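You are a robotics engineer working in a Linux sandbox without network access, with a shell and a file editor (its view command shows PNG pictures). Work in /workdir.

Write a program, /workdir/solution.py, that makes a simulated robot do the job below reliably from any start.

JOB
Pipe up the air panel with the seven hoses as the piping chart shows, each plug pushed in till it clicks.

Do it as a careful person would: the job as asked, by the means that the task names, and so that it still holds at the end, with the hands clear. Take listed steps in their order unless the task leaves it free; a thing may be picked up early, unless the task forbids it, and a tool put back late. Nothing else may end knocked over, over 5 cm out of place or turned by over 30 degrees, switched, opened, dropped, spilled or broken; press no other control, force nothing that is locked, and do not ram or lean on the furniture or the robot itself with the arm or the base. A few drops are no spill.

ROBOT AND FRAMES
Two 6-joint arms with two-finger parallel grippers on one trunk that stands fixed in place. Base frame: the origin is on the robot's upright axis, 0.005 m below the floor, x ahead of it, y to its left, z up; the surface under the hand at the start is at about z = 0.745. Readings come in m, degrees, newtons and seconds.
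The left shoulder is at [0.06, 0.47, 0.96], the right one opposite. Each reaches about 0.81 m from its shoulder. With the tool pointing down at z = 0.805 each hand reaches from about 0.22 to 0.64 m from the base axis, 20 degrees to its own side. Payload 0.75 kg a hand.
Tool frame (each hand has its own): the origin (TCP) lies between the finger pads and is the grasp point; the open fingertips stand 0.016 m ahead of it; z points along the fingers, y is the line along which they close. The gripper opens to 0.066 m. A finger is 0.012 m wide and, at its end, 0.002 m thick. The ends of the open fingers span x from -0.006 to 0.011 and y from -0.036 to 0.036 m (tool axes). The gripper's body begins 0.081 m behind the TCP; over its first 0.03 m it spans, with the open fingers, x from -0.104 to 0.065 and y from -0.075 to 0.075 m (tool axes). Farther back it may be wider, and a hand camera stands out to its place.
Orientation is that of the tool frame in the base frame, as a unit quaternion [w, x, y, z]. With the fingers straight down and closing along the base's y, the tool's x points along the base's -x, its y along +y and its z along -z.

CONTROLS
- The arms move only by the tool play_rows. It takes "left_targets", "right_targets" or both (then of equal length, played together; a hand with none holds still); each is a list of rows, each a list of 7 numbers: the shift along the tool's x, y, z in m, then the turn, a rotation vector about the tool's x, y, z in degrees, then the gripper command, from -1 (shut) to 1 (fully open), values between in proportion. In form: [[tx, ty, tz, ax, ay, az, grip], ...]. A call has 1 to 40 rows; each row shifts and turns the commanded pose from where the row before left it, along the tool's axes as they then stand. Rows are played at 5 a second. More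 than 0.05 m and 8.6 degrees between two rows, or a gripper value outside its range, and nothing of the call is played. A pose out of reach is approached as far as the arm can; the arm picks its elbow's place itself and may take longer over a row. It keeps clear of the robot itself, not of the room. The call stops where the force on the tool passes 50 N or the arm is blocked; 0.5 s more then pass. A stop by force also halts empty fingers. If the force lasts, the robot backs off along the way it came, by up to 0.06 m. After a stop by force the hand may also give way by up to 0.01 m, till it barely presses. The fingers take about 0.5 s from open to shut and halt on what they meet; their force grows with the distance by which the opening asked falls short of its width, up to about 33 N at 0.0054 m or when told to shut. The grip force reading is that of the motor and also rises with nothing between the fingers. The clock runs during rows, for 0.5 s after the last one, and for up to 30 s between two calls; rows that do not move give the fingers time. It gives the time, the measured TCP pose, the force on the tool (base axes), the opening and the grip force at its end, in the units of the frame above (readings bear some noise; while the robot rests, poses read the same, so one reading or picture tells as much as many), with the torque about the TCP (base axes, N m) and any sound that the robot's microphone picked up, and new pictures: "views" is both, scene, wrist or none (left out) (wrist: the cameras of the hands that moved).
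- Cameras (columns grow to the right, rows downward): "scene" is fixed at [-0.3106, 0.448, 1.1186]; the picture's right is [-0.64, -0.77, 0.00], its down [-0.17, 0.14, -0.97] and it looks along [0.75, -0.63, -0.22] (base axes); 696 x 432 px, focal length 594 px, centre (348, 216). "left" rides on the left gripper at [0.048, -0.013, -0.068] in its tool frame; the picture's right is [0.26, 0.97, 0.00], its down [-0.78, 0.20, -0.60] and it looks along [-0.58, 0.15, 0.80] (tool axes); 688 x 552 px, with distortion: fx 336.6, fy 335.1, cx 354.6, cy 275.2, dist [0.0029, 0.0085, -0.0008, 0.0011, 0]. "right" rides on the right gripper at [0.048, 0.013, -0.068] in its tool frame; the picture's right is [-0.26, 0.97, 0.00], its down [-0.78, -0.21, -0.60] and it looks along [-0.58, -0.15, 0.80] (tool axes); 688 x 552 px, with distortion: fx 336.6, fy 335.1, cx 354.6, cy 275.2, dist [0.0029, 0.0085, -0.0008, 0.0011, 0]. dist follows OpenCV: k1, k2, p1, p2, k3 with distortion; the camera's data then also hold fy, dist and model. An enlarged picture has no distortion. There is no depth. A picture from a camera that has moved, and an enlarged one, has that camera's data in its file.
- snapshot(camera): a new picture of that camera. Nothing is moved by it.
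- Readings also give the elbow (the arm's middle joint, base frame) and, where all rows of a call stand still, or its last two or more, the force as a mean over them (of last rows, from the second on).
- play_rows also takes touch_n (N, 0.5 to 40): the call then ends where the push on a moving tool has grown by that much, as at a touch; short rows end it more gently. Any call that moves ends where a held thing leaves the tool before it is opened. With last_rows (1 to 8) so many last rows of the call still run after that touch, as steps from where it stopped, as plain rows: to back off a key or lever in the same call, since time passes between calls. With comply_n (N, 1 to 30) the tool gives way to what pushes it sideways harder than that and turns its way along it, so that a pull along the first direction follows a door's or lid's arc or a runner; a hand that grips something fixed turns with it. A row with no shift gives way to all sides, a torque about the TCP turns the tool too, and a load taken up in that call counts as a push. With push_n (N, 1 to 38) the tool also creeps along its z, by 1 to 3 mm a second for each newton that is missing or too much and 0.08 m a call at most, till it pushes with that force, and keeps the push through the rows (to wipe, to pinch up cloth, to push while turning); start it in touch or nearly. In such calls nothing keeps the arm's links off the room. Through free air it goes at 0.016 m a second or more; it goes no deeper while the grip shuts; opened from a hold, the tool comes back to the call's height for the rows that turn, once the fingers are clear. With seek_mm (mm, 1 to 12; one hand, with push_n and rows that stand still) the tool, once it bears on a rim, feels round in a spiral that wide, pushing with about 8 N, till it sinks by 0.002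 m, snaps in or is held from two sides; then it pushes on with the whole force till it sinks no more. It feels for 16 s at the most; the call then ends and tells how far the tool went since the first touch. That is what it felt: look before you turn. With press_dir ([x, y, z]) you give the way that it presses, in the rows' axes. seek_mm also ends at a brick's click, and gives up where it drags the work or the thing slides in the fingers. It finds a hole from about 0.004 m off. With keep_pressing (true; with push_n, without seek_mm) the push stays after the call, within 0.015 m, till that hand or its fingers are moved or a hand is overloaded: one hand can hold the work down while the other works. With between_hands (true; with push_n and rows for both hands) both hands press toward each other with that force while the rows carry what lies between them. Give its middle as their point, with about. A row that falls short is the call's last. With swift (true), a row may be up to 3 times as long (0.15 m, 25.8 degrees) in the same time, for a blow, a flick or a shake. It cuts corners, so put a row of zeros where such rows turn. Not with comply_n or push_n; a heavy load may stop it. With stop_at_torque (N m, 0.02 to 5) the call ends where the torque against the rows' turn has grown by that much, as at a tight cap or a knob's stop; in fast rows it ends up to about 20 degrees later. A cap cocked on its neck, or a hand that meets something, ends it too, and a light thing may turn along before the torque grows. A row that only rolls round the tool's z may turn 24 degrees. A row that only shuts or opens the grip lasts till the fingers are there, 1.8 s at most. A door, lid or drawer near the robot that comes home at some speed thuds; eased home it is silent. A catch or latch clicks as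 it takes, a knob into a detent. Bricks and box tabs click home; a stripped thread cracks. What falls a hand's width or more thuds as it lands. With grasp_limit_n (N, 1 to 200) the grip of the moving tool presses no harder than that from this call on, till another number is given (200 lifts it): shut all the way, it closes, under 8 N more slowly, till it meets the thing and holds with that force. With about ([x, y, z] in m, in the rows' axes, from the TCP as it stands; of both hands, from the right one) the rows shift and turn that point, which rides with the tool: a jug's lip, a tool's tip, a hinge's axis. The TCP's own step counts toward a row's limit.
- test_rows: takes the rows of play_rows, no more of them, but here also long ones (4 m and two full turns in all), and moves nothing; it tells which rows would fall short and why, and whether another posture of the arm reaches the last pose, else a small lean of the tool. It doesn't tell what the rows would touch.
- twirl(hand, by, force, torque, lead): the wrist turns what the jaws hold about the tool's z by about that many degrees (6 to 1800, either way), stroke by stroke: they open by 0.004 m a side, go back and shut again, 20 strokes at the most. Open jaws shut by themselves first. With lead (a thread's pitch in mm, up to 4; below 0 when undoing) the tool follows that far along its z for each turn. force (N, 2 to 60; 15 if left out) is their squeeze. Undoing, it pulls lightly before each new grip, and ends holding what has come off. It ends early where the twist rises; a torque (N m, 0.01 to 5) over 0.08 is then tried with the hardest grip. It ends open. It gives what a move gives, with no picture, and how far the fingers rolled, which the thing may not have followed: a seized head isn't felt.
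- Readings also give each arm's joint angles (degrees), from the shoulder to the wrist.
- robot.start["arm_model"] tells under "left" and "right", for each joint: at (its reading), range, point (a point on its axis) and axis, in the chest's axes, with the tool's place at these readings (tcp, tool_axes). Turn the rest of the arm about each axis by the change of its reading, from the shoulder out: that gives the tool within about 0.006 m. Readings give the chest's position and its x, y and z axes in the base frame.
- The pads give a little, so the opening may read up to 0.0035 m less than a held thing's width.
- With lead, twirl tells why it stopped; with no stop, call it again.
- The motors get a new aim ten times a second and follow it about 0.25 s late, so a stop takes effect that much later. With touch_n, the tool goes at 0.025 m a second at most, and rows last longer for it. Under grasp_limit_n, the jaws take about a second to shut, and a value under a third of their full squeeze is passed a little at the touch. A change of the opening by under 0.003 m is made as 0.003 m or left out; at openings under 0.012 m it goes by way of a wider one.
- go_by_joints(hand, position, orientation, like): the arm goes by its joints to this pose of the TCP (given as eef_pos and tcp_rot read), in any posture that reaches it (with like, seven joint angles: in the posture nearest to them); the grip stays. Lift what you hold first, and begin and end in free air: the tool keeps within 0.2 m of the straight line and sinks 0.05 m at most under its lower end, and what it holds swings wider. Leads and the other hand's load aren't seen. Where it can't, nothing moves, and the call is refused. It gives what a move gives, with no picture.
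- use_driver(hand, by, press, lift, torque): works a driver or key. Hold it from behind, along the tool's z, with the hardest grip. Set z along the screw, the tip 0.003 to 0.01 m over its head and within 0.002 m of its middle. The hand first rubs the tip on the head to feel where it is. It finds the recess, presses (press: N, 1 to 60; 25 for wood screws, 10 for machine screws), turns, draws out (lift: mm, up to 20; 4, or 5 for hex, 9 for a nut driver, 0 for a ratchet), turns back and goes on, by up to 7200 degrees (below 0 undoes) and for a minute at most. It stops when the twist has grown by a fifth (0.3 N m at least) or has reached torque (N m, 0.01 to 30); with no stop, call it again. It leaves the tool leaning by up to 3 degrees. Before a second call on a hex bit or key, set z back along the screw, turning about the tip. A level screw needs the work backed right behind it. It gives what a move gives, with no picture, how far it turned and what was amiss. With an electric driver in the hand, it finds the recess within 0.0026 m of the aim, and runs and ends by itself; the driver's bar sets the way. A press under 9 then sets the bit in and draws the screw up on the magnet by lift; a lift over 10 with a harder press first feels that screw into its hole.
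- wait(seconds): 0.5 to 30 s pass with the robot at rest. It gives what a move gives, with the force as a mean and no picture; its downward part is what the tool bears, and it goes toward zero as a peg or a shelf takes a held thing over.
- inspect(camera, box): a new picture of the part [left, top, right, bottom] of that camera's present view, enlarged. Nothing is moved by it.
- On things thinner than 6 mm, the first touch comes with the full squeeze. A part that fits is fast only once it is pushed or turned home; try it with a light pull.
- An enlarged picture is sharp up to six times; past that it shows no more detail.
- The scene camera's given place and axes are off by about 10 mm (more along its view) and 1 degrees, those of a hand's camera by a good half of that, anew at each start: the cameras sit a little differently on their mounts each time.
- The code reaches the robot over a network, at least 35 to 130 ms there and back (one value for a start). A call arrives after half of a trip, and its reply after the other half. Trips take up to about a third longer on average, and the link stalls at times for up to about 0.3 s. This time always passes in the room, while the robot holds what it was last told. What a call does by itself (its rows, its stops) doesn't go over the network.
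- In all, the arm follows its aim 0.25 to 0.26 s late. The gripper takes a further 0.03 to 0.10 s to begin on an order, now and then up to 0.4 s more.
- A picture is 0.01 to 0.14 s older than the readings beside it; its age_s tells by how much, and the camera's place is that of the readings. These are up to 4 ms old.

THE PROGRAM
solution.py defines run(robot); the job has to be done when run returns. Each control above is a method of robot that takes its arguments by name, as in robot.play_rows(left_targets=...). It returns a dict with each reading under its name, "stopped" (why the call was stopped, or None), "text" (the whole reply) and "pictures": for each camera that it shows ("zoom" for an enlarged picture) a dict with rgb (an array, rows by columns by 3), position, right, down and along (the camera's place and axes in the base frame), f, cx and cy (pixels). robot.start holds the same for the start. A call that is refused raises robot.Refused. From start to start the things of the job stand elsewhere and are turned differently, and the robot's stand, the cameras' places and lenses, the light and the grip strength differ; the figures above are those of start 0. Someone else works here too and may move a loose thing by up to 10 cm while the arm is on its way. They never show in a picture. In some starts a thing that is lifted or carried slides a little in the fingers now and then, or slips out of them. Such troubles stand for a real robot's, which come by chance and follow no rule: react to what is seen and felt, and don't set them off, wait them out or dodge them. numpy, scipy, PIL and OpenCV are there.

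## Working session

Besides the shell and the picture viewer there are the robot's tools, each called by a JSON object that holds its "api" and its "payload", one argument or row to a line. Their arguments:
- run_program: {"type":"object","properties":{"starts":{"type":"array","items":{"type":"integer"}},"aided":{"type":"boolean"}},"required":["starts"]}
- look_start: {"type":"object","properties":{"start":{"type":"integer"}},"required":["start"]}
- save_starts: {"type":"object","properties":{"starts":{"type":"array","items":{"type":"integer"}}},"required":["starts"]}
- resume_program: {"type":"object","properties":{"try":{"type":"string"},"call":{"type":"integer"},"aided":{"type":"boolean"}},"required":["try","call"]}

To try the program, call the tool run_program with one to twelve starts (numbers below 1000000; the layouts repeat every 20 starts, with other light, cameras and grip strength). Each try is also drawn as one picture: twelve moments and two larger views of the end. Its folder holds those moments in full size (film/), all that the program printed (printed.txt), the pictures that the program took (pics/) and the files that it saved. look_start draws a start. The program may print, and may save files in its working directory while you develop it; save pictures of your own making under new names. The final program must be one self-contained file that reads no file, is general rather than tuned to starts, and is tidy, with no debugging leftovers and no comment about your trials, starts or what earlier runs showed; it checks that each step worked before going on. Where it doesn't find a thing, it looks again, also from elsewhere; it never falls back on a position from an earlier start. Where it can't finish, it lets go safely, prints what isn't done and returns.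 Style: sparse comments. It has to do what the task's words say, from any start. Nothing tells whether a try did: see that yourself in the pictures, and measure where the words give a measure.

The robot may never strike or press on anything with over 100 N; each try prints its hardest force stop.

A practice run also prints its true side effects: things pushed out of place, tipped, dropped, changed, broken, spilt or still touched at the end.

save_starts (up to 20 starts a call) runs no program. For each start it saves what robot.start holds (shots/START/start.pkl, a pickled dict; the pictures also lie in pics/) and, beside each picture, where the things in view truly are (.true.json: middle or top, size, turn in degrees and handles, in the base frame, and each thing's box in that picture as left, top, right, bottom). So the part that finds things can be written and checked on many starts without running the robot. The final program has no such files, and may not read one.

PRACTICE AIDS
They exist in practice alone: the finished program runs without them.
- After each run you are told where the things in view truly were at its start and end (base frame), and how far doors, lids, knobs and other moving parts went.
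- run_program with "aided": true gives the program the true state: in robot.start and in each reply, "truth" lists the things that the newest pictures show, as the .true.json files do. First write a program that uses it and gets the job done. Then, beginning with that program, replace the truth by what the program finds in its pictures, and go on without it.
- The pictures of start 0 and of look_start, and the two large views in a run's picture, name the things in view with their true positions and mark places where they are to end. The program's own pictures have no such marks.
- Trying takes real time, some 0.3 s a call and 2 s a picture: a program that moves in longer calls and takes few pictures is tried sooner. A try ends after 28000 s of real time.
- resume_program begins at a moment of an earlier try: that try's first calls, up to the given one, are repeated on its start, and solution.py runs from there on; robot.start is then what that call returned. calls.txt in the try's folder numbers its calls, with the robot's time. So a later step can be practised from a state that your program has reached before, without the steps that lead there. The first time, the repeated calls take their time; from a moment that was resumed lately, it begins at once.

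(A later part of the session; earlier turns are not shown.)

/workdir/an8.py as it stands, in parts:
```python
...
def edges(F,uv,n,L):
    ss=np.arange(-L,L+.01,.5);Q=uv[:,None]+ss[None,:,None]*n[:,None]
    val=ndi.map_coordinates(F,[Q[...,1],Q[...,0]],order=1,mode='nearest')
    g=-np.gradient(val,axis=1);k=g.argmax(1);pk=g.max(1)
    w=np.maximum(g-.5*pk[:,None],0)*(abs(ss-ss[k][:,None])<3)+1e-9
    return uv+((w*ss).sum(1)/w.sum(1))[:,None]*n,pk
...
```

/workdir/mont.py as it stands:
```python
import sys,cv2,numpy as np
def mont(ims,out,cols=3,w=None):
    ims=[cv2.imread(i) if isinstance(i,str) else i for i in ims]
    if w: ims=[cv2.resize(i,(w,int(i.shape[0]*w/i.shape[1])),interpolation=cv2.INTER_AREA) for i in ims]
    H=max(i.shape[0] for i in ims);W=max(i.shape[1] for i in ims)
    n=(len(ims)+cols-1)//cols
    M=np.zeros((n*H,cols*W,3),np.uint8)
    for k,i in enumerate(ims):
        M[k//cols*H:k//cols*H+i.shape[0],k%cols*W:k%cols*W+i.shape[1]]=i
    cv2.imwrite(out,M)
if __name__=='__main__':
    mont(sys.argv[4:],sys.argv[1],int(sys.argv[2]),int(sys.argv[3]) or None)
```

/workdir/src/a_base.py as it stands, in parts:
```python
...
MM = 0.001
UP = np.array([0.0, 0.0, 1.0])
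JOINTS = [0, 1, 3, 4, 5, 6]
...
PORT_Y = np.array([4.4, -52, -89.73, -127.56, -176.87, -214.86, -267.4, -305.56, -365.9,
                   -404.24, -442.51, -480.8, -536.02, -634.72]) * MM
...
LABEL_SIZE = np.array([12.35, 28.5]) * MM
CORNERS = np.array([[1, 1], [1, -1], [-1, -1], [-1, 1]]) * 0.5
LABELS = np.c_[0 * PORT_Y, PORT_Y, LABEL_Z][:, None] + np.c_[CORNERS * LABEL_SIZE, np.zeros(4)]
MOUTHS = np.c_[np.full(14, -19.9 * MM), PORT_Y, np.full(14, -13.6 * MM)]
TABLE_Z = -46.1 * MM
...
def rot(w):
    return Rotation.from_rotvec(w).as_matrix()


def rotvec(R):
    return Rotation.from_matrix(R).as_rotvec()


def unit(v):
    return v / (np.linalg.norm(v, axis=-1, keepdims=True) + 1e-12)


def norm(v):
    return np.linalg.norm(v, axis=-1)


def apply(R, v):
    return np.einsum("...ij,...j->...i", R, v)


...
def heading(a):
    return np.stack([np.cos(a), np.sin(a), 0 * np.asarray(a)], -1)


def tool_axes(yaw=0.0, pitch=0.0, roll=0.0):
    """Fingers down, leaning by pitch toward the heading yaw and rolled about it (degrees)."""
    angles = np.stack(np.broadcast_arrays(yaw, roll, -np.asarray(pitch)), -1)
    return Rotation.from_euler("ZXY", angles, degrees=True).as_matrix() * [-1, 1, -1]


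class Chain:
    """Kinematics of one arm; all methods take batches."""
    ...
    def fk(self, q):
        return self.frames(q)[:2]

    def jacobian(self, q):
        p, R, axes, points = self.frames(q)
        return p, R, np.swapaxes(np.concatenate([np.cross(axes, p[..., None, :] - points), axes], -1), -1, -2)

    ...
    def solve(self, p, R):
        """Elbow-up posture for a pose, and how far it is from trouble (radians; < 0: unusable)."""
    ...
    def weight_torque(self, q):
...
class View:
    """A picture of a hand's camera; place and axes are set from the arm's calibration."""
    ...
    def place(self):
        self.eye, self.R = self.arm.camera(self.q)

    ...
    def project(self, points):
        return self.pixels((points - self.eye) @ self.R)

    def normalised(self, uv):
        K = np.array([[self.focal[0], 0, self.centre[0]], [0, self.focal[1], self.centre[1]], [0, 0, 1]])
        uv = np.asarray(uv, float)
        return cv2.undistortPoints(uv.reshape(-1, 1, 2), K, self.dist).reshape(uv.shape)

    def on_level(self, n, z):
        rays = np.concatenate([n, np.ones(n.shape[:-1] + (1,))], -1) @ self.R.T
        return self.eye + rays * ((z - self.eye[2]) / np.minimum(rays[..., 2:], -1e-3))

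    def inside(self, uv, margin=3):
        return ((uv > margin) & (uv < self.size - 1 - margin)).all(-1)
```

```bash
cd /workdir && cat > src/b_arm.py <<'E'


class Arm:
    """One arm. Poses are true ones; q and cmd are in the motors' own readings."""

    # Joint offsets, give under weight, shift and turn of the camera, blur of label edges.
    SPREAD = np.r_[[0.035] * 6, [0.004] * 3, [0.01] * 3, [0.006] * 3, [0.012] * 3, 0.3]

    def __init__(self, robot, name):
        start = robot.start
        self.robot, self.name, self.side = robot, name, 1 if name == "left" else -1
        self.chain = Chain(start["arm_model"][name], np.array(start["chest position"]))
        picture = start["pictures"][name]
        self.mount_t = self.chain.tool.T @ (picture["position"] - self.chain.tcp)
        self.mount_R = self.chain.tool.T @ self.camera_axes(picture)
        self.par = np.zeros(len(self.SPREAD))
        self.sag = np.radians([0, -0.45, 0, 0, 0, 0])
        self.play = np.radians([0.3, 0.55, 0.45, 0.4, 0.2, 0.35])
        self.grip, self.parked = 1.0, False
        self.read(start)
        self.cmd = self.q.copy()

    @staticmethod
    def camera_axes(picture):
        return rot(rotvec(np.array([picture["right"], picture["down"], picture["along"]]).T))

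    def read(self, reply):
        self.reply = reply
        self.opening = reply[self.name + "_gripper_width"]
        q = np.radians(reply[self.name + "_joint angles"])[JOINTS]
        picture = reply["pictures"].get(self.name)
        if picture is None:
            w, *xyz = reply[self.name + "_tcp_rot"]
            p, R = np.array(reply[self.name + "_eef_pos"]), Rotation.from_quat([*xyz, w]).as_matrix()
            weights = np.array([1 / 0.3e-3] * 3 + [1 / 0.6e-3] * 3)
        else:
            R = self.camera_axes(picture) @ self.mount_R.T
            p = picture["position"] - R @ self.mount_t
            weights = np.array([1 / 0.04e-3] * 3 + [1 / 0.1e-3] * 3)
        p0, R0, J = self.chain.jacobian(q)
        A, e = J * weights[:, None], np.r_[p - p0, rotvec(R @ R0.T)] * weights
        self.q = q + np.linalg.solve(A.T @ A + np.eye(6) / 0.5e-3 ** 2, A.T @ e)

    def true_joints(self, q, par=None):
        par = self.par if par is None else par
        return q + par[:6] + par[6:12] * self.chain.weight_torque(q)

    def reading_for(self, true):
        q = true - self.par[:6]
        return q - self.par[6:12] * self.chain.weight_torque(q)

    def mount(self, par=None):
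        par = self.par if par is None else par
        return self.mount_t + par[12:15], rot(par[15:18]) @ self.mount_R

    def pose(self):
        return self.chain.fk(self.true_joints(self.q))

    def camera(self, q, par=None):
        p, R = self.chain.fk(self.true_joints(q, par))
        t, M = self.mount(par)
        return p + R @ t, R @ M

    def rows(self, commands):
        p, R = self.chain.fk(np.vstack([self.cmd, commands]))
        back = np.swapaxes(R[:-1], -1, -2)
        return np.c_[apply(back, np.diff(p, axis=0)), np.degrees(rotvec(back @ R[1:])), np.full(len(back), self.grip)]

    def send(self, commands, **options):
        """Play motor commands; True if all of them were played."""
        commands = np.atleast_2d(commands)
        for first in range(0, len(commands), 40):
            part = commands[first:first + 40]
            self.read(self.robot.play_rows(**{self.name + "_targets": self.rows(part).tolist()}, **options))
            self.cmd, self.parked = part[-1], False
            if self.reply["stopped"] or np.abs(self.cmd - self.q).max() > 0.1:
                self.cmd = self.q.copy()
                return False
        return True

    def lead(self, goal, start):
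        """What the command has to be ahead of a joint that moves from start to goal."""
        return self.sag + self.play * np.clip((goal - start) / 4e-4, -1, 1)

    def sweep(self, command, pace=1.0):
        p, R = self.chain.fk(np.linspace(self.cmd, command, 21))
        need = 20 * max(norm(np.diff(p, axis=0)).max() / 0.045,
                        norm(rotvec(np.swapaxes(R[:-1], -1, -2) @ R[1:])).max() / 0.14) / pace
        steps = np.r_[0.5, np.ones(max(0, int(np.ceil(need - 1.3)))), 0.6, 0.2] if need > 0.2 else np.ones(1)
        return self.cmd + (np.cumsum(steps) / steps.sum())[:, None] * (command - self.cmd)

    def goal(self, p, R):
        true, room = self.chain.solve(p, R)
        return self.reading_for(true) if room > 0 else None

    def move(self, p, R, pace=1.0, **options):
        goal = self.goal(p, R)
        return goal is not None and self.send(self.sweep(goal + self.lead(goal, self.q), pace), **options)

    def look(self):
        self.reply = self.robot.wait(seconds=0.5)
        picture = self.robot.snapshot(camera=self.name)
        self.read({**self.reply, "pictures": picture["pictures"]})
        return self.view()

    def view(self):
        return View(self.reply["pictures"][self.name], self)

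    def zoom(self, view, point, factor):
        half = view.size / factor / 2
        centre = np.clip(view.project(point), half, view.size - half)
        box = [int(v) for v in (*(centre - half), *(centre + half))]
        return View(self.robot.inspect(camera=self.name, box=box)["pictures"]["zoom"], self)

    def facing(self, point, distance, R):
        """TCP place from which the camera sees the point between the fingers."""
        t = self.mount()[0]
        return point - R @ (t - unit(t) * distance)

    def park(self):
        if not self.parked:
            self.parked = self.move([0.33, 0.52 * self.side, 1.0], tool_axes())
E
cat > src/c_panel.py <<'E'


def edge_offsets(field, uv, normals, reach, step=0.5):
    """Where the field falls most steeply along each normal: offsets (pixels) and slopes."""
    s = np.arange(-reach, reach + 0.01, step)
    at = uv[:, None] + s[:, None] * normals[:, None]
    slope = -np.gradient(ndi.map_coordinates(field, [at[..., 1], at[..., 0]], order=1, mode="nearest"), step, axis=1)
    peak = slope.max(1)
    w = np.maximum(slope - 0.5 * peak[:, None], 0) * (np.abs(s - s[slope.argmax(1)][:, None]) < 3) + 1e-9
    return (w * s).sum(1) / w.sum(1), peak


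def refine_quad(field, quad):
    for _ in range(2):
        lines = []
        for a, b in zip(quad, np.roll(quad, -1, 0)):
            length, along = norm(b - a), unit(b - a)
            out = np.array([along[1], -along[0]])
            out *= np.sign(out @ (a - quad.mean(0)))
            trim = min(2.5, length / 4)
            t = np.linspace(trim, length - trim, max(4, int(length / 1.5)))
            e, _ = edge_offsets(field, a + t[:, None] * along, np.tile(out, (len(t), 1)), 3, 0.25)
            miss = 0 * t
            for _ in range(4):
                line = np.polyfit(t, e, 1, w=1 / np.hypot(1, miss / 0.25))
                miss = e - np.polyval(line, t)
            if np.median(np.abs(miss)) > 0.3:
                return None
            lines.append(np.cross([*(a + line[1] * out), 1], [*(b + np.polyval(line, length) * out), 1]))
        corners = np.cross(np.roll(lines, 1, 0), lines)
        if np.abs(corners[:, :2] - quad * corners[:, 2:]).max() > 6 * np.abs(corners[:, 2]).min():
            return None
        quad = corners[:, :2] / corners[:, 2:]
    return quad


def find_labels(view):
    """Corners of the yellow, lettered rectangles, in normalised picture coordinates."""
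    f = cv2.GaussianBlur(view.rgb.astype(np.float32), (0, 0), 0.7)
    yellow = np.minimum(f[..., 0], f[..., 1]) - f[..., 2]
    mask = ((yellow > 35) & (yellow > 0.28 * f.max(2))).astype(np.uint8)
    found = []
    for contour in cv2.findContours(mask, cv2.RETR_EXTERNAL, cv2.CHAIN_APPROX_NONE)[0]:
        hull = cv2.convexHull(contour)
        area = cv2.contourArea(hull)
        if area < 130 or len(hull) < 4 or cv2.contourArea(contour) < 0.55 * area:
            continue
        quad = cv2.approxPolyN(hull, 4, ensure_convex=True).reshape(-1, 2).astype(np.float32)
        if len(quad) != 4 or cv2.contourArea(quad) > 1.15 * area or not view.inside(quad).all():
            continue
        inner = cv2.fillConvexPoly(0 * mask, np.int32(np.round(0.2 * quad.mean(0) + 0.8 * quad)), 1)
        dark, light = np.percentile(f[..., 1][inner > 0], [4, 70])
        quad = refine_quad(yellow, quad.astype(float)) if dark < 0.75 * light else None
        if quad is not None:
            found.append(view.normalised(quad))
    return found


def order_corners(corners, model):
    return corners[norm((model - model.mean(0))[:, None] - (corners - corners.mean(0))).argmin(1)]


class Panel:
    """Place, turn and size of the panel, fitted together with the errors of both arms."""

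    def __init__(self, arms):
        self.arms, self.views, self.tips = arms, [], {}
        self.par = np.array([0.55, 0.25, 0.785, 0.0, 1.0])

    def world(self, points, par=None):
        par = self.par if par is None else par
        return (points * par[4]) @ rot(UP * par[3]).T + par[:3]

    def local(self, points):
        return (points - self.par[:3]) @ rot(UP * self.par[3])

    @property
    def scale(self):
        return self.par[4]

    @property
    def inward(self):
        return heading(self.par[3])

    @property
    def table(self):
        return self.par[2] + TABLE_Z * self.scale

    def mouth(self, port):
        return self.world(MOUTHS[port])

    def guess(self, views):
        """Name the labels by the pattern of their gaps, before anything is calibrated."""
        rows = []
        for view in views:
            view.quads = find_labels(view)
            flat = [(quad, view.on_level(quad, self.par[2])[:, :2]) for quad in view.quads]
            flat = [(quad, order_corners(quad, quad), xy) for quad, xy in flat
                    if np.all(np.abs(np.ptp(xy, axis=0) / LABEL_SIZE - 1.05) < [0.45, 0.25])]
            if len(flat) >= 4:
                rows.append((view, [f[0] for f in flat], np.array([f[2] for f in flat])))
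        middles, gains = np.arange(-0.4, 0.4, 0.002), np.arange(0.85, 1.2, 0.01)
        model = middles[:, None, None] + gains[:, None] * (PORT_Y - PORT_Y.mean())
        scores = [np.maximum(0, 1 - (np.abs(model[..., None] - xy[..., 1].mean(1)).min(2) / 0.006) ** 2).sum(-1)
                  for _, _, xy in rows]
        if not rows:
            return False
        best = sum(ndi.maximum_filter(s, (21, 13)) for s in scores)
        i, j = np.unravel_index(ndi.gaussian_filter(best, 3).argmax(), best.shape)
        near = (np.abs(middles - middles[i]) < 0.027)[:, None] & (np.abs(gains - gains[j]) < 0.1)
        front = []
        for (view, quads, xy), score in zip(rows, scores):
            gaps = np.abs(model[np.unravel_index((score * near).argmax(), score.shape)][:, None] - xy[..., 1].mean(1))
            x = xy[..., 0].mean(1)
            keep = np.flatnonzero((gaps.min(0) < 0.007) & (np.abs(x - np.median(x)) < 0.04))
            if len(keep) >= 4:
                view.ids = gaps.argmin(0)[keep]
                view.corners = np.array([quads[k][norm((CORNERS * LABEL_SIZE)[:, None] - (xy[k] - xy[k].mean(0))).argmin(1)]
                                         for k in keep])
                front.append(np.median(x[keep]))
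                self.views.append(view)
        if len({i for view in self.views for i in view.ids}) < 9:
            self.views = []
            return False
        self.par[:2] = np.median(front), middles[i] - PORT_Y.mean() * gains[j]
        self.par[4] = gains[j]
        self.fit()
        return True

    def match(self, view, slack):
        """Name the labels of a view from the calibration; slack in metres."""
        if view.quads is None:
            view.quads = find_labels(view)
        local = (self.world(LABELS) - view.eye) @ view.R
        depth = np.maximum(local[..., 2:], 1e-3)
        model, ids, corners = local[..., :2] / depth, [], []
        for quad in view.quads:
            i = norm(model.mean(1) - quad.mean(0)).argmin()
            quad = order_corners(quad, model[i])
            miss = (quad - model[i]) * depth[i]
            shift = miss.mean(0)
            if norm(shift) < slack and np.abs(miss - shift).max() < 0.4 * MM + 0.1 * slack + depth[i, 0, 0] / view.focal[0]:
                ids.append(i)
                corners.append(quad)
        view.ids, view.corners = np.array(ids, int), np.array(corners).reshape(-1, 4, 2)
        return len(ids)

    @staticmethod
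    def label_misses(points, corners, eye, R, blur):
        local = (points - eye[..., None, :]) @ R
        n = local[..., :2] / local[..., 2:]
        return n - (unit(np.roll(n, 1, 1) - n) + unit(np.roll(n, -1, 1) - n)) * blur - corners

    def fit(self):
        data = []
        for arm in self.arms:
            views = [v for v in self.views if v.arm is arm and len(v.ids)]
            if views:
                owner = np.concatenate([[k] * len(v.ids) for k, v in enumerate(views)])
                data.append((arm, np.array([v.q for v in views]), owner, np.concatenate([v.ids for v in views]),
                             np.concatenate([v.corners for v in views]), np.array([v.focal[0] for v in views])[owner]))

        def misses(x):
            labels, out = self.world(LABELS, x[:5]), [(x[:5] - self.par) / [0.1, 0.1, 0.05, 0.1, 0.1]]
            for (arm, q, owner, ids, corners, focal), par in zip(data, x[5:].reshape(len(data), -1)):
                eye, R = arm.camera(q, par)
                e = 336 * self.label_misses(labels[ids], corners, eye[owner], R[owner], (par[18] / focal)[:, None, None])
                shared = np.stack([np.bincount(owner, v) / np.bincount(owner) for v in e.mean(1).T], -1)
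                out += [2.5 * (e - shared[owner, None]).ravel(), 1.5 * shared.ravel(), par / Arm.SPREAD]
                if arm in self.tips:
                    points, seen = self.tips[arm]
                    t, M = arm.mount(par)
                    local = (points - t) @ M
                    out.append(336 * (local[:, :2] / local[:, 2:] - seen).ravel())
            return np.concatenate(out)

        x = np.concatenate([self.par] + [d[0].par for d in data])
        x = least_squares(misses, x, x_scale=np.r_[[0.01] * 5, np.tile(Arm.SPREAD, len(data))],
                          loss="soft_l1", f_scale=2.0, max_nfev=15).x
        self.par = x[:5]
        for d, par in zip(data, x[5:].reshape(len(data), -1)):
            d[0].par = par
        for view in self.views:
            view.place()
        return np.median(np.abs(misses(x)))

    def settle(self, view):
        """Correct the view's own place by the labels that it shows."""
        if not self.match(view, 4 * MM):
            return False
        points, blur = self.world(LABELS)[view.ids], view.arm.par[18] / view.focal[0]

        def misses(d):
            e = self.label_misses(points, view.corners, view.eye + d[:3], view.R @ rot(d[3:]), blur)
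            return np.r_[e.ravel() * view.focal[0] / 0.25, d[:3] / (0.5 * MM), d[3:] / 0.002]

        d = least_squares(misses, np.zeros(6), x_scale=MM, loss="soft_l1", f_scale=2.0).x
        view.eye, view.R = view.eye + d[:3], view.R @ rot(d[3:])
        return True
E
cat > src/z_exp1.py <<'E'


def calibrate(arms, panel):
    survey = []
    for arm in arms:
        arm.park()
    for arm in arms:
        for y in (0.42, 0.25, 0.08):
            R = tool_axes(0, -16, -arm.side * (12 if y < 0.1 else 0))
            if arm.move(arm.facing(np.array([0.42, y * arm.side, 0.74]), 0.32, R), R, views="wrist"):
                survey.append(arm.view())
        arm.park()
    print('guess', panel.guess(survey), panel.par, [list(map(int,v.ids)) for v in survey])
    for arm in arms:
        own = [i for i in range(14) if panel.mouth(i)[1] * arm.side > -0.05][::arm.side]
        plan = [(0, 15, 0, .14), (35, 0, 0, .2), (-35, 5, 10, .14), (0, -20, -10, .13), (60, -5, -15, .17),
                (0, 20, -25, .13), (-60, -5, -15, .2), (20, 10, -30, .15), (-20, 20, -25, .12), (0, 15, -10, .25)]
        for k, (yaw, pitch, roll, distance) in enumerate(plan):
            R = tool_axes(yaw * arm.side, pitch, roll * arm.side)
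            target = panel.world(LABELS[own[k * len(own) // len(plan)]].mean(0)) - 0.02 * panel.inward
            if arm.move(arm.facing(target, distance + .02, R), R, views="wrist"):
                view = arm.view()
                n = panel.match(view, 14 * MM)
                panel.views.append(view)
                print(k, n, end='; ')
                if k in (1, 4): panel.fit()
            else: print(k, 'no', end='; ')
        arm.park()
    print(panel.fit())
    for view in survey:
        if view not in panel.views: panel.views.append(view)
    for view in panel.views: panel.match(view, 4 * MM)
    print(panel.fit(), panel.par, [len(v.ids) for v in panel.views])
    for arm in arms: print(np.degrees(arm.par[:12]), arm.par[12:15] * 1000, np.degrees(arm.par[15:18]), arm.par[18])
    return survey


def main(robot):
    arms = [Arm(robot, 'left'), Arm(robot, 'right')]
    panel = Panel(arms)
    calibrate(arms, panel)
    rng = np.random.default_rng(0)
    for arm in arms:
        for y, roll in ((0.3, 0), (0.03, -25)):
            p, R = np.array([panel.mouth(0)[0] - .05, y * arm.side, panel.table + .08]), tool_axes(0, 15, roll * arm.side)
            arm.move(p, R, views='wrist')
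            for k in range(8):
                d = rng.normal(size=3) * (.008 if k % 2 == 0 else .001)
                p = p + d
                q0 = arm.q.copy(); goal = arm.goal(p, R)
                arm.move(p, R, views='wrist')
                print('dq', np.degrees(goal - q0), 'err', np.degrees(arm.q - goal), 'e', np.degrees(arm.cmd - arm.q), (arm.pose()[0] - p) * 1000)
        for g in (1, 0.2, -0.4, -1):
            arm.grip = g
            arm.move([.33, .45 * arm.side, .86], tool_axes(0, -10), views='wrist'); arm.send([arm.cmd] * 3, views='wrist')
        arm.grip = 1
        arm.park()
E
cat > src/dev.py <<'E'


import pickle, traceback, time
np.set_printoptions(suppress=True, linewidth=220, precision=2)


class Logged:
    def __init__(s, robot):
        s._r = robot; s.start = robot.start; s.Refused = robot.Refused; s.log = [('start', {}, s.strip(robot.start))]; s.t = 0

    @staticmethod
    def strip(r):
        return {**r, 'pictures': {h: {**p, 'rgb': cv2.imencode('.png', p['rgb'], [cv2.IMWRITE_PNG_COMPRESSION, 1])[1]} for h, p in r.get('pictures', {}).items()}}

    def __getattr__(s, name):
        def f(**k):
            r = getattr(s._r, name)(**k)
            s.log.append((name, k, s.strip(r)))
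            s.t = r.get('time_s', s.t)
            return r
        return f


def run(robot):
    global ROBOT
    ROBOT = robot = Logged(robot)
    t = time.time()
    try:
        main(robot)
    except Exception:
        print(traceback.format_exc())
    print('robot time', robot.t, 'real', round(time.time() - t), 'calls', len(robot.log))
    if not hasattr(robot._r, 'replay'):
        pickle.dump(robot.log, open('log.pkl', 'wb'))
E
cat > replay.py <<'E'
import pickle,sys,cv2,numpy as np
def load(run):
    import glob
    d=glob.glob(f'/workdir/runs/{run}*')[0]
    return pickle.load(open(d+'/log.pkl','rb'))
def full(r):
    return {**r,'pictures':{h:{**p,'rgb':cv2.imdecode(p['rgb'],1)} for h,p in r['pictures'].items()}}
class End(BaseException): pass
class Fake:
    replay=True
    class Refused(Exception): pass
    def __init__(s,run,stop=None):
        s.log=load(run);s.start=full(s.log[0][2]);s.i=0;s.stop=stop or len(s.log)
    def __getattr__(s,name):
        def f(**k):
            s.i+=1
            if s.i>=s.stop: raise End()
            n,k0,r=s.log[s.i]
            if n!=name or [a for a in k if 'targets' in a]!=[a for a in k0 if 'targets' in a]: print('DIVERGED at',s.i,n,name); raise End()
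            return full(r)
        return f
if __name__=='__main__':
    g={};exec(open(sys.argv[2] if len(sys.argv)>2 else '/workdir/solution.py').read(),g)
    try: g['run'](Fake(sys.argv[1]))
    except End: pass
E
cat src/a_base.py src/b_arm.py src/c_panel.py src/z_exp1.py src/dev.py > solution.py; python -c "exec(open('solution.py').read())"
```

```text
(no output)
```

{"api": "run_program", "payload": {
  "starts": [0]
}}

```text
start 0: the program ran to its end; ended at 152 s after 84 calls; force stops 0; side effects: none; picture: runs/006_start0/film.png
truly, at the start (base frame, m): blue hose middle [0.36, -0.168, 0.748]; blue plug middle [0.478, -0.146, 0.752], turned -102.0 degrees; blue plug middle [0.469, -0.238, 0.752], turned -118.0 degrees; blue hose middle [0.314, 0.054, 0.748]; blue plug middle [0.406, 0.137, 0.752], turned -82.0 degrees; blue plug middle [0.442, -0.013, 0.752], turned -110.0 degrees; yellow hose middle [0.392, 0.091, 0.748]; yellow plug middle [0.489, 0.085, 0.752], turned -104.0 degrees; yellow plug middle [0.473, 0.059, 0.752], turned -96.0 degrees; yellow hose middle [0.378, -0.426, 0.75]; yellow plug middle [0.477, -0.399, 0.752], turned -85.0 degrees; yellow plug middle [0.451, -0.426, 0.752], turned -79.0 degrees; yellow hose middle [0.361, -0.089, 0.748]; yellow plug middle [0.43, -0.04, 0.752], turned -76.0 degrees; yellow plug middle [0.459, -0.069, 0.752], turned -68.0 degrees; red hose middle [0.33, -0.517, 0.748]
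truly, at the end (base frame, m): blue hose middle [0.36, -0.168, 0.748]; blue plug middle [0.478, -0.146, 0.752], turned -102.0 degrees; blue plug middle [0.469, -0.238, 0.752], turned -118.0 degrees; blue hose middle [0.314, 0.054, 0.748]; blue plug middle [0.406, 0.137, 0.752], turned -82.0 degrees; blue plug middle [0.442, -0.013, 0.752], turned -110.0 degrees; yellow hose middle [0.392, 0.091, 0.748]; yellow plug middle [0.489, 0.085, 0.752], turned -104.0 degrees; yellow plug middle [0.473, 0.059, 0.752], turned -96.0 degrees; yellow hose middle [0.378, -0.426, 0.75]; yellow plug middle [0.477, -0.399, 0.752], turned -85.0 degrees; yellow plug middle [0.451, -0.426, 0.752], turned -79.0 degrees; yellow hose middle [0.361, -0.089, 0.748]; yellow plug middle [0.43, -0.04, 0.752], turned -76.0 degrees; yellow plug middle [0.459, -0.069, 0.752], turned -68.0 degrees; red hose middle [0.33, -0.517, 0.748]
  0.29 -0.49] [-2.29 -0.51  1.91]
dq [-0.22  0.   -0.08 -0.32  0.15 -0.27] err [ 0.09  0.03 -0.21 -0.04  0.62 -0.39] e [-0.39 -0.37 -0.24 -0.36 -0.42  0.04] [-1.42 -0.22  0.04]
dq [ 0.51  2.3  -4.17  0.81  1.87 -0.19] err [-0.08 -0.08 -0.28  0.02  0.53  0.09] e [ 0.38  0.18 -0.17  0.38 -0.33 -0.44] [ 0.54 -0.67  1.57]
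dq [ 0.15 -0.15  0.53 -0.05 -0.53  0.  ] err [-0.14  0.15 -0.4  -0.37  0.4  -0.04] e [ 0.44 -1.15  0.85 -0.03 -0.6   0.12] [ 1.8  -1.41  0.57]
dq [ 1.22 -1.68  2.2  -0.07 -0.5   1.47] err [-0.12  0.18 -0.34 -0.73  0.35  0.26] e [ 0.42 -1.18  0.79  0.33 -0.55  0.09] [ 1.97 -1.98  0.2 ]
dq [-0.07 -0.09  0.35  0.77 -0.48 -0.48] err [ 0.07 -0.01 -0.04 -0.51 -0.03  0.34] e [-0.37 -0.99  0.49  0.91 -0.17 -0.69] [ 0.7  -0.23  0.42]
dq [-1.05 -2.73  1.22  1.23  1.41 -2.05] err [ 0.19 -0.    0.12 -0.34 -0.08  0.68] e [-0.49 -1.    0.33  0.74  0.28 -1.03] [-0.71  0.51 -0.44]
dq [-0.12 -0.01 -0.04  0.3   0.02 -0.56] err [ 0.11 -0.04 -0.17 -0.16  0.35  0.31] e [-0.41 -0.72 -0.28  0.56 -0.21 -0.66] [-0.08  0.35  0.93]
dq [ 0.42  1.87 -4.1   0.51  2.11 -0.34] err [ 0.08 -0.16 -0.11 -0.11  0.5   0.04] e [ 0.22  0.26 -0.34  0.51 -0.3  -0.39] [-0.64 -0.19  1.42]
dq [ 0.07 -0.21  0.56  0.04 -0.56  0.16] err [-0.07  0.22 -0.16 -0.02  0.21  0.6 ] e [ 0.37 -1.22  0.61  0.42 -0.41 -0.25] [ 0.19 -0.67 -1.1 ]
dq [-1.   -1.38 -0.81  1.43  2.15 -1.87] err [-0.01  0.72 -0.19 -0.54  0.45  0.4 ] e [-0.29 -1.72 -0.26  0.94 -0.25 -0.75] [-0.77 -2.06 -7.19]
dq [ 0.06 -1.06  0.63  0.52 -0.56 -0.36] err [-0.04  0.77 -0.29 -0.92  0.32  0.42] e [ 0.34 -1.77  0.74  1.32 -0.52 -0.77] [ 0.65 -2.28 -6.91]
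dq [ 1.28  1.24 -3.83 -0.59  1.56  2.11] err [-0.19  0.15 -0.07 -1.04  0.38  0.37] e [ 0.49 -0.05 -0.38  0.64 -0.18 -0.02] [ 1.99 -3.58 -2.05]
dq [ 0.21 -0.18  0.37  1.08 -0.64 -0.41] err [-0.17  0.15 -0.41 -1.05  0.61  0.46] e [ 0.47 -1.15  0.86  1.45 -0.81 -0.81] [ 2.55 -2.62 -0.33]
dq [ 1.4  -1.2   1.39  0.06 -0.73  1.42] err [-0.1   0.83 -0.26 -0.59  0.41  0.54] e [ 0.4  -1.83  0.71  0.99 -0.61 -0.19] [ 0.42 -2.6  -7.9 ]
dq [-0.07 -0.93  0.07  0.67 -0.11 -0.72] err [-0.04  0.87  0.03 -0.16  0.37 -0.13] e [-0.26 -1.87  0.42  0.56 -0.57 -0.22] [-1.7  -2.62 -9.94]
dq [ 1.17  0.91 -2.67 -0.9   0.33  2.05] err [-0.19  0.12 -0.03 -1.04  0.35  0.31] e [ 0.49 -0.02 -0.42  0.64 -0.15  0.04] [ 2.16 -3.62 -1.94]
dq [ 0.26 -0.27  0.09  0.97 -0.28 -0.17] err [-0.23  0.29 -0.2  -0.32  0.47 -0.04] e [ 0.53 -1.29  0.65  0.72 -0.67 -0.31] [ 1.56 -2.68 -2.65]
robot time 152.4 real 131 calls 85
```

```bash
cd /workdir && head -38 runs/006_start0/printed.txt | cut -c1-200; python - <<'E'
import replay,mont
log=replay.load('006')
ims=[p['rgb'][...,::-1] for n,k,r in log[1:] for p in replay.full(r)['pictures'].values()]
mont.mont(ims[:9]+ims[16:19],'tmp/b.png',4,480)
E
```

```text
guess True [ 0.51  0.15  0.79 -0.01  1.03] [[], [], [0, 1, 2, 3, 4, 5], [13, 12, 11, 10], [12, 11, 10, 9, 8, 7, 6], [8, 7, 6, 5, 4, 3]]
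0 1; 1 3; 2 4; 3 no; 4 5; 5 5; 6 no; 7 7; 8 2; 9 5; 0 1; 1 4; 2 3; 3 3; 4 7; 5 3; 6 10; 7 5; 8 2; 9 3; 0.4266063897121539
0.3939362426368661 [ 0.53  0.16  0.79 -0.02  1.04] [6, 4, 6, 6, 1, 3, 4, 5, 5, 7, 2, 5, 1, 4, 3, 3, 7, 3, 10, 5, 2, 3, 0, 0]
[ 0.19  0.65 -1.15  1.55 -1.67 -1.26 -0.   -0.09  0.33  0.12 -0.1  -0.37] [-9.96 -1.82  7.48] [-0.01  0.66  0.18] 0.22971163463504007
[-1.51 -0.3  -0.25  1.46  2.16 -2.49  0.   -0.    0.16 -0.27 -0.06 -0.04] [ 2.71 -0.02 -3.03] [ 0.3   0.26 -0.24] 0.08639389058453383
dq [ 0.05 -0.09 -0.69 -0.67  1.09  0.26] err [-0.   -0.2   0.12  1.02  0.19 -0.71] e [ 0.3  -0.8  -0.57 -1.42  0.01  1.06] [-2.04 -1.15  0.47]
dq [ 0.07  0.2  -0.22 -1.02 -0.09  0.76] err [-0.08 -0.23  0.12  0.98 -0.55 -0.8 ] e [ 0.38  0.33 -0.57 -1.38  0.35  1.15] [ 0.38 -1.99  1.28]
dq [-1.58  1.82 -1.43 -0.44  0.05 -1.21] err [ 0.18 -0.49  0.4   0.57 -0.19 -0.67] e [-0.48  0.59 -0.85 -0.97  0.39  0.32] [-2.04 -1.98  1.86]
dq [-0.02  0.36 -0.18 -0.65  0.13  0.9 ] err [-0.02 -0.32  0.13  0.98 -0.21 -0.9 ] e [-0.28  0.42 -0.58 -1.38  0.41  1.25] [-0.55 -1.83  1.73]
dq [ 1.44 -0.64  4.17 -2.49 -2.83  3.9 ] err [ 0.01 -0.27  0.15  0.88 -0.39 -0.65] e [ 0.29 -0.73  0.3  -1.28  0.19  1.  ] [-0.28 -1.97  1.37]
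dq [ 0.12  0.26 -0.04 -0.96  0.31  0.85] err [ 0.03 -0.36  0.06  0.58 -0.13 -0.32] e [ 0.27  0.46 -0.51 -0.98  0.33  0.67] [ 0.07 -1.55  2.35]
dq [-1.39  0.42  0.13 -0.12 -0.3  -1.36] err [ 0.05 -0.38  0.4   0.85 -0.87 -0.98] e [-0.35  0.48  0.05 -1.25  0.67  0.63] [-0.3  -2.54  1.44]
dq [-0.05  0.54 -0.78 -0.78  1.08  0.91] err [-0.06 -0.48  0.33  1.24 -0.21 -0.95] e [-0.24  0.58 -0.78 -1.64  0.41  1.3 ] [-1.54 -1.44  1.89]
dq [-0.71  2.07 -1.98 -0.13  0.46 -0.98] err [ 0.11 -0.58  0.39 -0.08  0.09 -0.06] e [-0.41  0.68 -0.84 -0.32  0.11 -0.29] [-1.54  0.12  3.46]
dq [ 0.    0.5  -0.28 -0.   -0.14  0.23] err [-0.03 -0.47  0.2  -0.04 -0.1   0.14] e [ 0.08  0.57 -0.65 -0.   -0.1   0.21] [0.51 0.07 3.81]
dq [ 0.82 -0.18  1.34 -0.38 -0.89  0.82] err [ 0.07  0.11 -0.15 -0.28  0.4   0.18] e [ 0.23 -1.11  0.6  -0.12 -0.6   0.17] [-0.8   0.21 -0.9 ]
dq [-0.13 -0.11  0.07  0.31 -0.31 -0.25] err [ 0.14 -0.02  0.1   0.34  0.13 -0.12] e [-0.44 -0.98  0.35  0.06 -0.33 -0.23] [-2.14 -0.77 -0.46]
dq [ 0.38 -1.12  0.69 -0.9   0.12  1.08] err [-0.01  0.11  0.05  0.01  0.16 -0.05] e [ 0.31 -1.11  0.4  -0.41  0.04  0.4 ] [-0.67  0.77 -1.6 ]
dq [-0.01  0.08 -0.74 -0.14  0.34  0.18] err [ 0.   -0.12  0.62  0.26 -0.15 -0.28] e [-0.14  0.22 -1.07 -0.66  0.35  0.63] [-2.19  1.68 -2.18]
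dq [-1.39  0.44 -1.69  0.7   1.11 -1.68] err [ 0.13 -0.42  0.44  0.38 -0.09  0.14] e [-0.43  0.52 -0.89  0.02  0.29 -0.49] [-2.29 -0.51  1.91]
dq [-0.22  0.   -0.08 -0.32  0.15 -0.27] err [ 0.09  0.03 -0.21 -0.04  0.62 -0.39] e [-0.39 -0.37 -0.24 -0.36 -0.42  0.04] [-1.42 -0.22  0.04]
dq [ 0.51  2.3  -4.17  0.81  1.87 -0.19] err [-0.08 -0.08 -0.28  0.02  0.53  0.09] e [ 0.38  0.18 -0.17  0.38 -0.33 -0.44] [ 0.54 -0.67  1.57]
dq [ 0.15 -0.15  0.53 -0.05 -0.53  0.  ] err [-0.14  0.15 -0.4  -0.37  0.4  -0.04] e [ 0.44 -1.15  0.85 -0.03 -0.6   0.12] [ 1.8  -1.41  0.57]
dq [ 1.22 -1.68  2.2  -0.07 -0.5   1.47] err [-0.12  0.18 -0.34 -0.73  0.35  0.26] e [ 0.42 -1.18  0.79  0.33 -0.55  0.09] [ 1.97 -1.98  0.2 ]
dq [-0.07 -0.09  0.35  0.77 -0.48 -0.48] err [ 0.07 -0.01 -0.04 -0.51 -0.03  0.34] e [-0.37 -0.99  0.49  0.91 -0.17 -0.69] [ 0.7  -0.23  0.42]
dq [-1.05 -2.73  1.22  1.23  1.41 -2.05] err [ 0.19 -0.    0.12 -0.34 -0.08  0.68] e [-0.49 -1.    0.33  0.74  0.28 -1.03] [-0.71  0.51 -0.44]
dq [-0.12 -0.01 -0.04  0.3   0.02 -0.56] err [ 0.11 -0.04 -0.17 -0.16  0.35  0.31] e [-0.41 -0.72 -0.28  0.56 -0.21 -0.66] [-0.08  0.35  0.93]
dq [ 0.42  1.87 -4.1   0.51  2.11 -0.34] err [ 0.08 -0.16 -0.11 -0.11  0.5   0.04] e [ 0.22  0.26 -0.34  0.51 -0.3  -0.39] [-0.64 -0.19  1.42]
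dq [ 0.07 -0.21  0.56  0.04 -0.56  0.16] err [-0.07  0.22 -0.16 -0.02  0.21  0.6 ] e [ 0.37 -1.22  0.61  0.42 -0.41 -0.25] [ 0.19 -0.67 -1.1 ]
dq [-1.   -1.38 -0.81  1.43  2.15 -1.87] err [-0.01  0.72 -0.19 -0.54  0.45  0.4 ] e [-0.29 -1.72 -0.26  0.94 -0.25 -0.75] [-0.77 -2.06 -7.19]
dq [ 0.06 -1.06  0.63  0.52 -0.56 -0.36] err [-0.04  0.77 -0.29 -0.92  0.32  0.42] e [ 0.34 -1.77  0.74  1.32 -0.52 -0.77] [ 0.65 -2.28 -6.91]
dq [ 1.28  1.24 -3.83 -0.59  1.56  2.11] err [-0.19  0.15 -0.07 -1.04  0.38  0.37] e [ 0.49 -0.05 -0.38  0.64 -0.18 -0.02] [ 1.99 -3.58 -2.05]
dq [ 0.21 -0.18  0.37  1.08 -0.64 -0.41] err [-0.17  0.15 -0.41 -1.05  0.61  0.46] e [ 0.47 -1.15  0.86  1.45 -0.81 -0.81] [ 2.55 -2.62 -0.33]
dq [ 1.4  -1.2   1.39  0.06 -0.73  1.42] err [-0.1   0.83 -0.26 -0.59  0.41  0.54] e [ 0.4  -1.83  0.71  0.99 -0.61 -0.19] [ 0.42 -2.6  -7.9 ]
dq [-0.07 -0.93  0.07  0.67 -0.11 -0.72] err [-0.04  0.87  0.03 -0.16  0.37 -0.13] e [-0.26 -1.87  0.42  0.56 -0.57 -0.22] [-1.7  -2.62 -9.94]
dq [ 1.17  0.91 -2.67 -0.9   0.33  2.05] err [-0.19  0.12 -0.03 -1.04  0.35  0.31] e [ 0.49 -0.02 -0.42  0.64 -0.15  0.04] [ 2.16 -3.62 -1.94]
dq [ 0.26 -0.27  0.09  0.97 -0.28 -0.17] err [-0.23  0.29 -0.2  -0.32  0.47 -0.04] e [ 0.53 -1.29  0.65  0.72 -0.67 -0.31] [ 1.56 -2.68 -2.65]
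robot time 152.4 real 131 calls 85Traceback (most recent call last):
  File "<stdin>", line 2, in <module>
  File "/workdir/replay.py", line 5, in load
    return pickle.load(open(d+'/log.pkl','rb'))
                       ~~~~^^^^^^^^^^^^^^^^^^^
FileNotFoundError: [Errno 2] No such file or directory: '/workdir/runs/006_start0/log.pkl'
```

View /workdir/tmp/b.png

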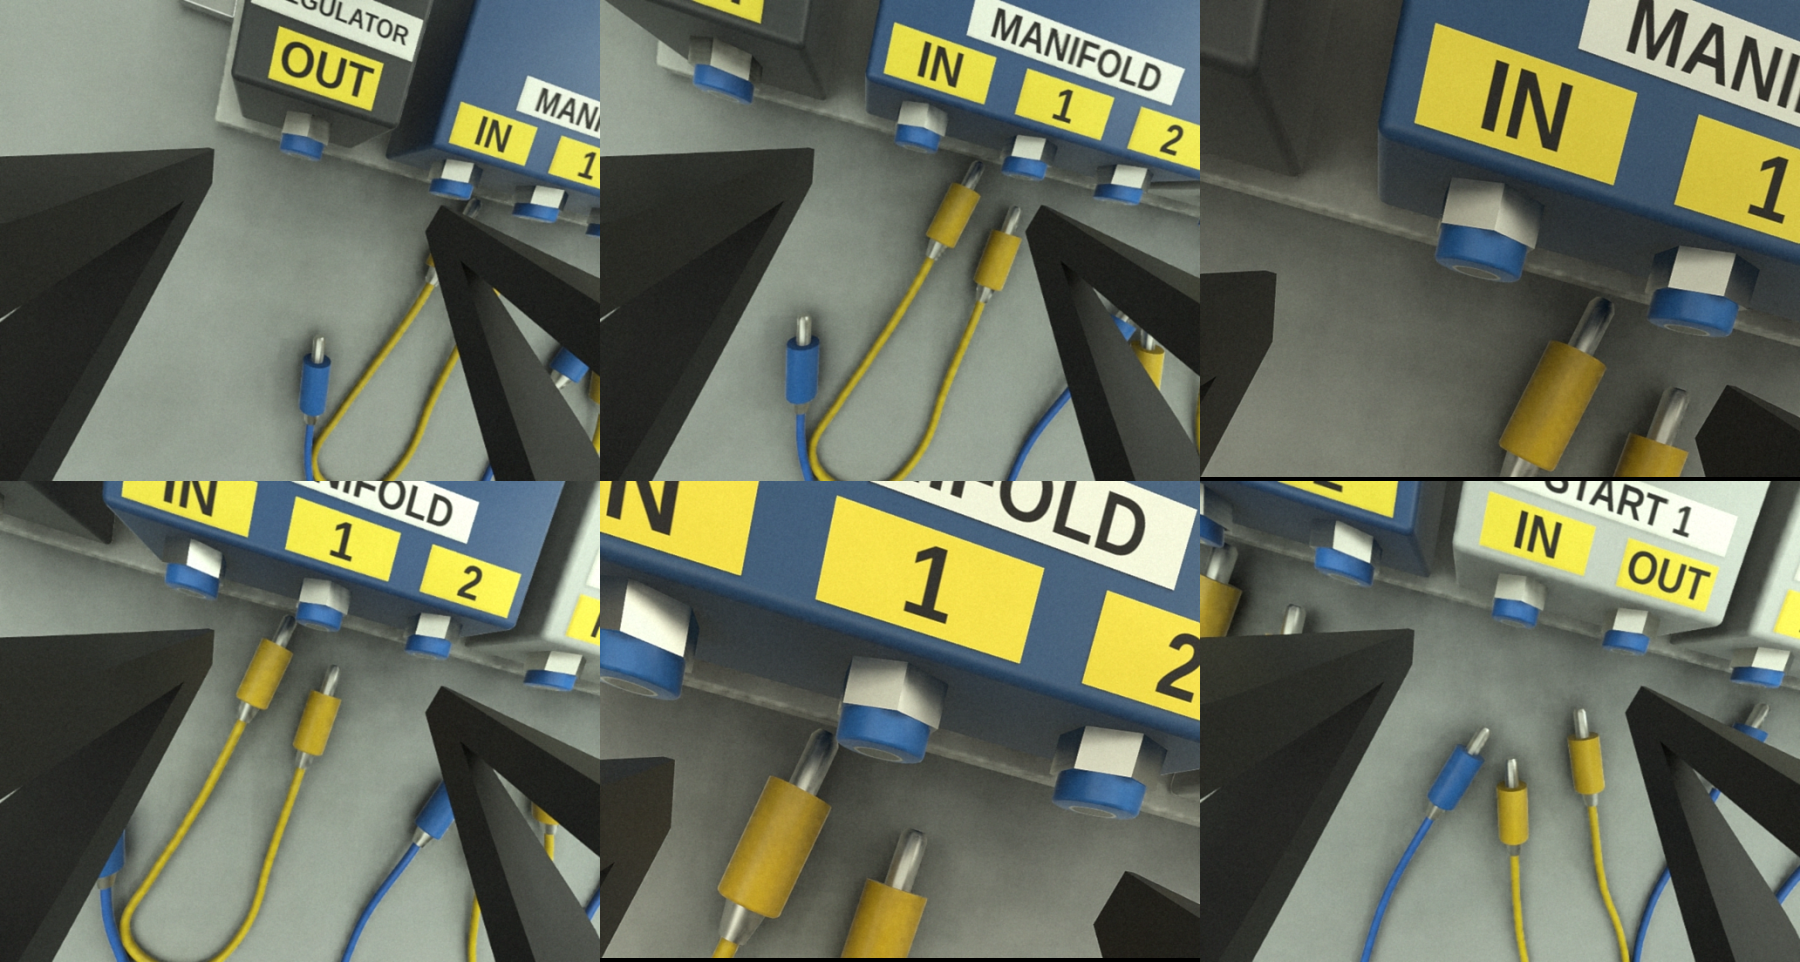

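```bash
cd /workdir && sed -i "s/if not hasattr(robot._r, 'replay'):/if type(robot._r).__name__ != 'Fake':/" src/dev.py && python - <<'E'
s=open('src/z_exp1.py').read()
open('src/y_cal.py','w').write(s[:s.index('def main')])
E
cat > src/z_exp2.py <<'E'
def main(robot):
    arms = [Arm(robot, 'left'), Arm(robot, 'right')]
    arms[1].park()
    arm = arms[0]
    arm.move([.48, .15, .86], tool_axes(0, 12, -10))
    print(np.degrees(arm.q), np.degrees(arm.cmd - arm.q))
    for j in range(6):
        c0, q0 = arm.cmd.copy(), arm.q.copy()
        out = []
        for a in np.r_[np.arange(1, 8), np.arange(6, -8, -1), np.arange(-6, 1)] * (.3 if j in (1, 2, 3) else .2):
            arm.send([c0 + np.eye(6)[j] * np.radians(a)])
            out.append(np.r_[a, np.degrees(arm.q - q0)])
        out = np.array(out)
        print(j, 'e', np.round((np.degrees(c0 - q0)[j] + out[:, 0] - out[:, j + 1]) * 100).astype(int), 'others', np.ptp(out[:, 1:], axis=0))
    for g in (1, 0.2, -0.4, -1):
        arm.grip = g
        arm.move([.33, .45 * arm.side, .86], tool_axes(0, -10)); arm.send([arm.cmd] * 3, views='wrist')
E
cat src/a_base.py src/b_arm.py src/c_panel.py src/y_cal.py src/z_exp2.py src/dev.py > solution.py; python mont.py tmp/b.png 4 480 $(ls runs/006_start0/pics/*[tt].png | sed -n '3,11p;19,21p')
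```

```text
(no output)
```

{"api": "run_program", "payload": {
  "starts": [0]
}}

```text
start 0: the program ran to its end; ended at 150 s after 178 calls; force stops 0; side effects: none; picture: runs/007_start0/film.png
truly, at the start (base frame, m): blue hose middle [0.36, -0.168, 0.748]; blue plug middle [0.478, -0.146, 0.752], turned -102.0 degrees; blue plug middle [0.469, -0.238, 0.752], turned -118.0 degrees; blue hose middle [0.314, 0.054, 0.748]; blue plug middle [0.406, 0.137, 0.752], turned -82.0 degrees; blue plug middle [0.442, -0.013, 0.752], turned -110.0 degrees; yellow hose middle [0.392, 0.091, 0.748]; yellow plug middle [0.489, 0.085, 0.752], turned -104.0 degrees; yellow plug middle [0.473, 0.059, 0.752], turned -96.0 degrees; yellow hose middle [0.378, -0.426, 0.75]; yellow plug middle [0.477, -0.399, 0.752], turned -85.0 degrees; yellow plug middle [0.451, -0.426, 0.752], turned -79.0 degrees; yellow hose middle [0.361, -0.089, 0.748]; yellow plug middle [0.43, -0.04, 0.752], turned -76.0 degrees; yellow plug middle [0.459, -0.069, 0.752], turned -68.0 degrees; red hose middle [0.33, -0.517, 0.748]
truly, at the end (base frame, m): blue hose middle [0.36, -0.168, 0.748]; blue plug middle [0.478, -0.146, 0.752], turned -102.0 degrees; blue plug middle [0.469, -0.238, 0.752], turned -118.0 degrees; blue hose middle [0.314, 0.054, 0.748]; blue plug middle [0.406, 0.137, 0.752], turned -82.0 degrees; blue plug middle [0.442, -0.013, 0.752], turned -110.0 degrees; yellow hose middle [0.392, 0.091, 0.748]; yellow plug middle [0.489, 0.085, 0.752], turned -104.0 degrees; yellow plug middle [0.473, 0.059, 0.752], turned -96.0 degrees; yellow hose middle [0.378, -0.426, 0.75]; yellow plug middle [0.477, -0.399, 0.752], turned -85.0 degrees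; yellow plug middle [0.451, -0.426, 0.752], turned -79.0 degrees; yellow hose middle [0.361, -0.089, 0.748]; yellow plug middle [0.43, -0.04, 0.752], turned -76.0 degrees; yellow plug middle [0.459, -0.069, 0.752], turned -68.0 degrees; red hose middle [0.33, -0.517, 0.748]
[37.18 31.   85.41  1.69 48.12 37.31] [-0.4  -0.95  0.45 -0.47 -0.31 -0.05]
0 e [-14   6  25  45  38  48  49  29   6 -11 -23 -24 -23 -25 -24 -45 -43 -44 -44 -35 -36 -16   4  24  40  41  38  45] others [1.98 0.03 0.14 0.52 0.57 0.6 ]
1 e [ -55  -23    7   35   47   57   47   16  -14  -43  -75 -105 -103  -95  -95  -94 -105  -93  -95  -95  -87  -56  -25    4   36   58   67   59] others [0.26 2.9  0.41 0.51 0.88 0.32]
2 e [ -5   5  34  17  12  14  34   6 -25 -54 -84 -75 -66 -76 -72 -75 -75 -73 -85 -86 -85 -54 -26   7   6  -4  15  26] others [0.03 0.13 3.02 0.37 0.6  0.31]
3 e [ -39  -50  -20  -42  -56  -28  -39  -76  -66  -94  -88 -102  -95  -91  -78  -71  -99  -86  -90  -77  -70  -39  -49  -19  -38  -60  -31  -58] others [0.06 0.05 0.39 3.97 0.41 0.13]
4 e [ 60   1  21  41  61   0  18  -2 -41   1 -31  13   2 -18 -38  11  -9 -19 -39  19  -1  19  41  -9  10  31  43 -11] others [0.04 0.02 0.03 0.17 2.82 0.22]
5 e [ 45  65  27  47  67  17  37  17  -3 -21 -41  -3 -22 -42  27   7 -13 -21 -41  16  -2  18  35  55  15  25  45  65] others [0.04 0.03 0.04 0.6  0.32 2.41]
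robot time 149.9 real 78 calls 179
```

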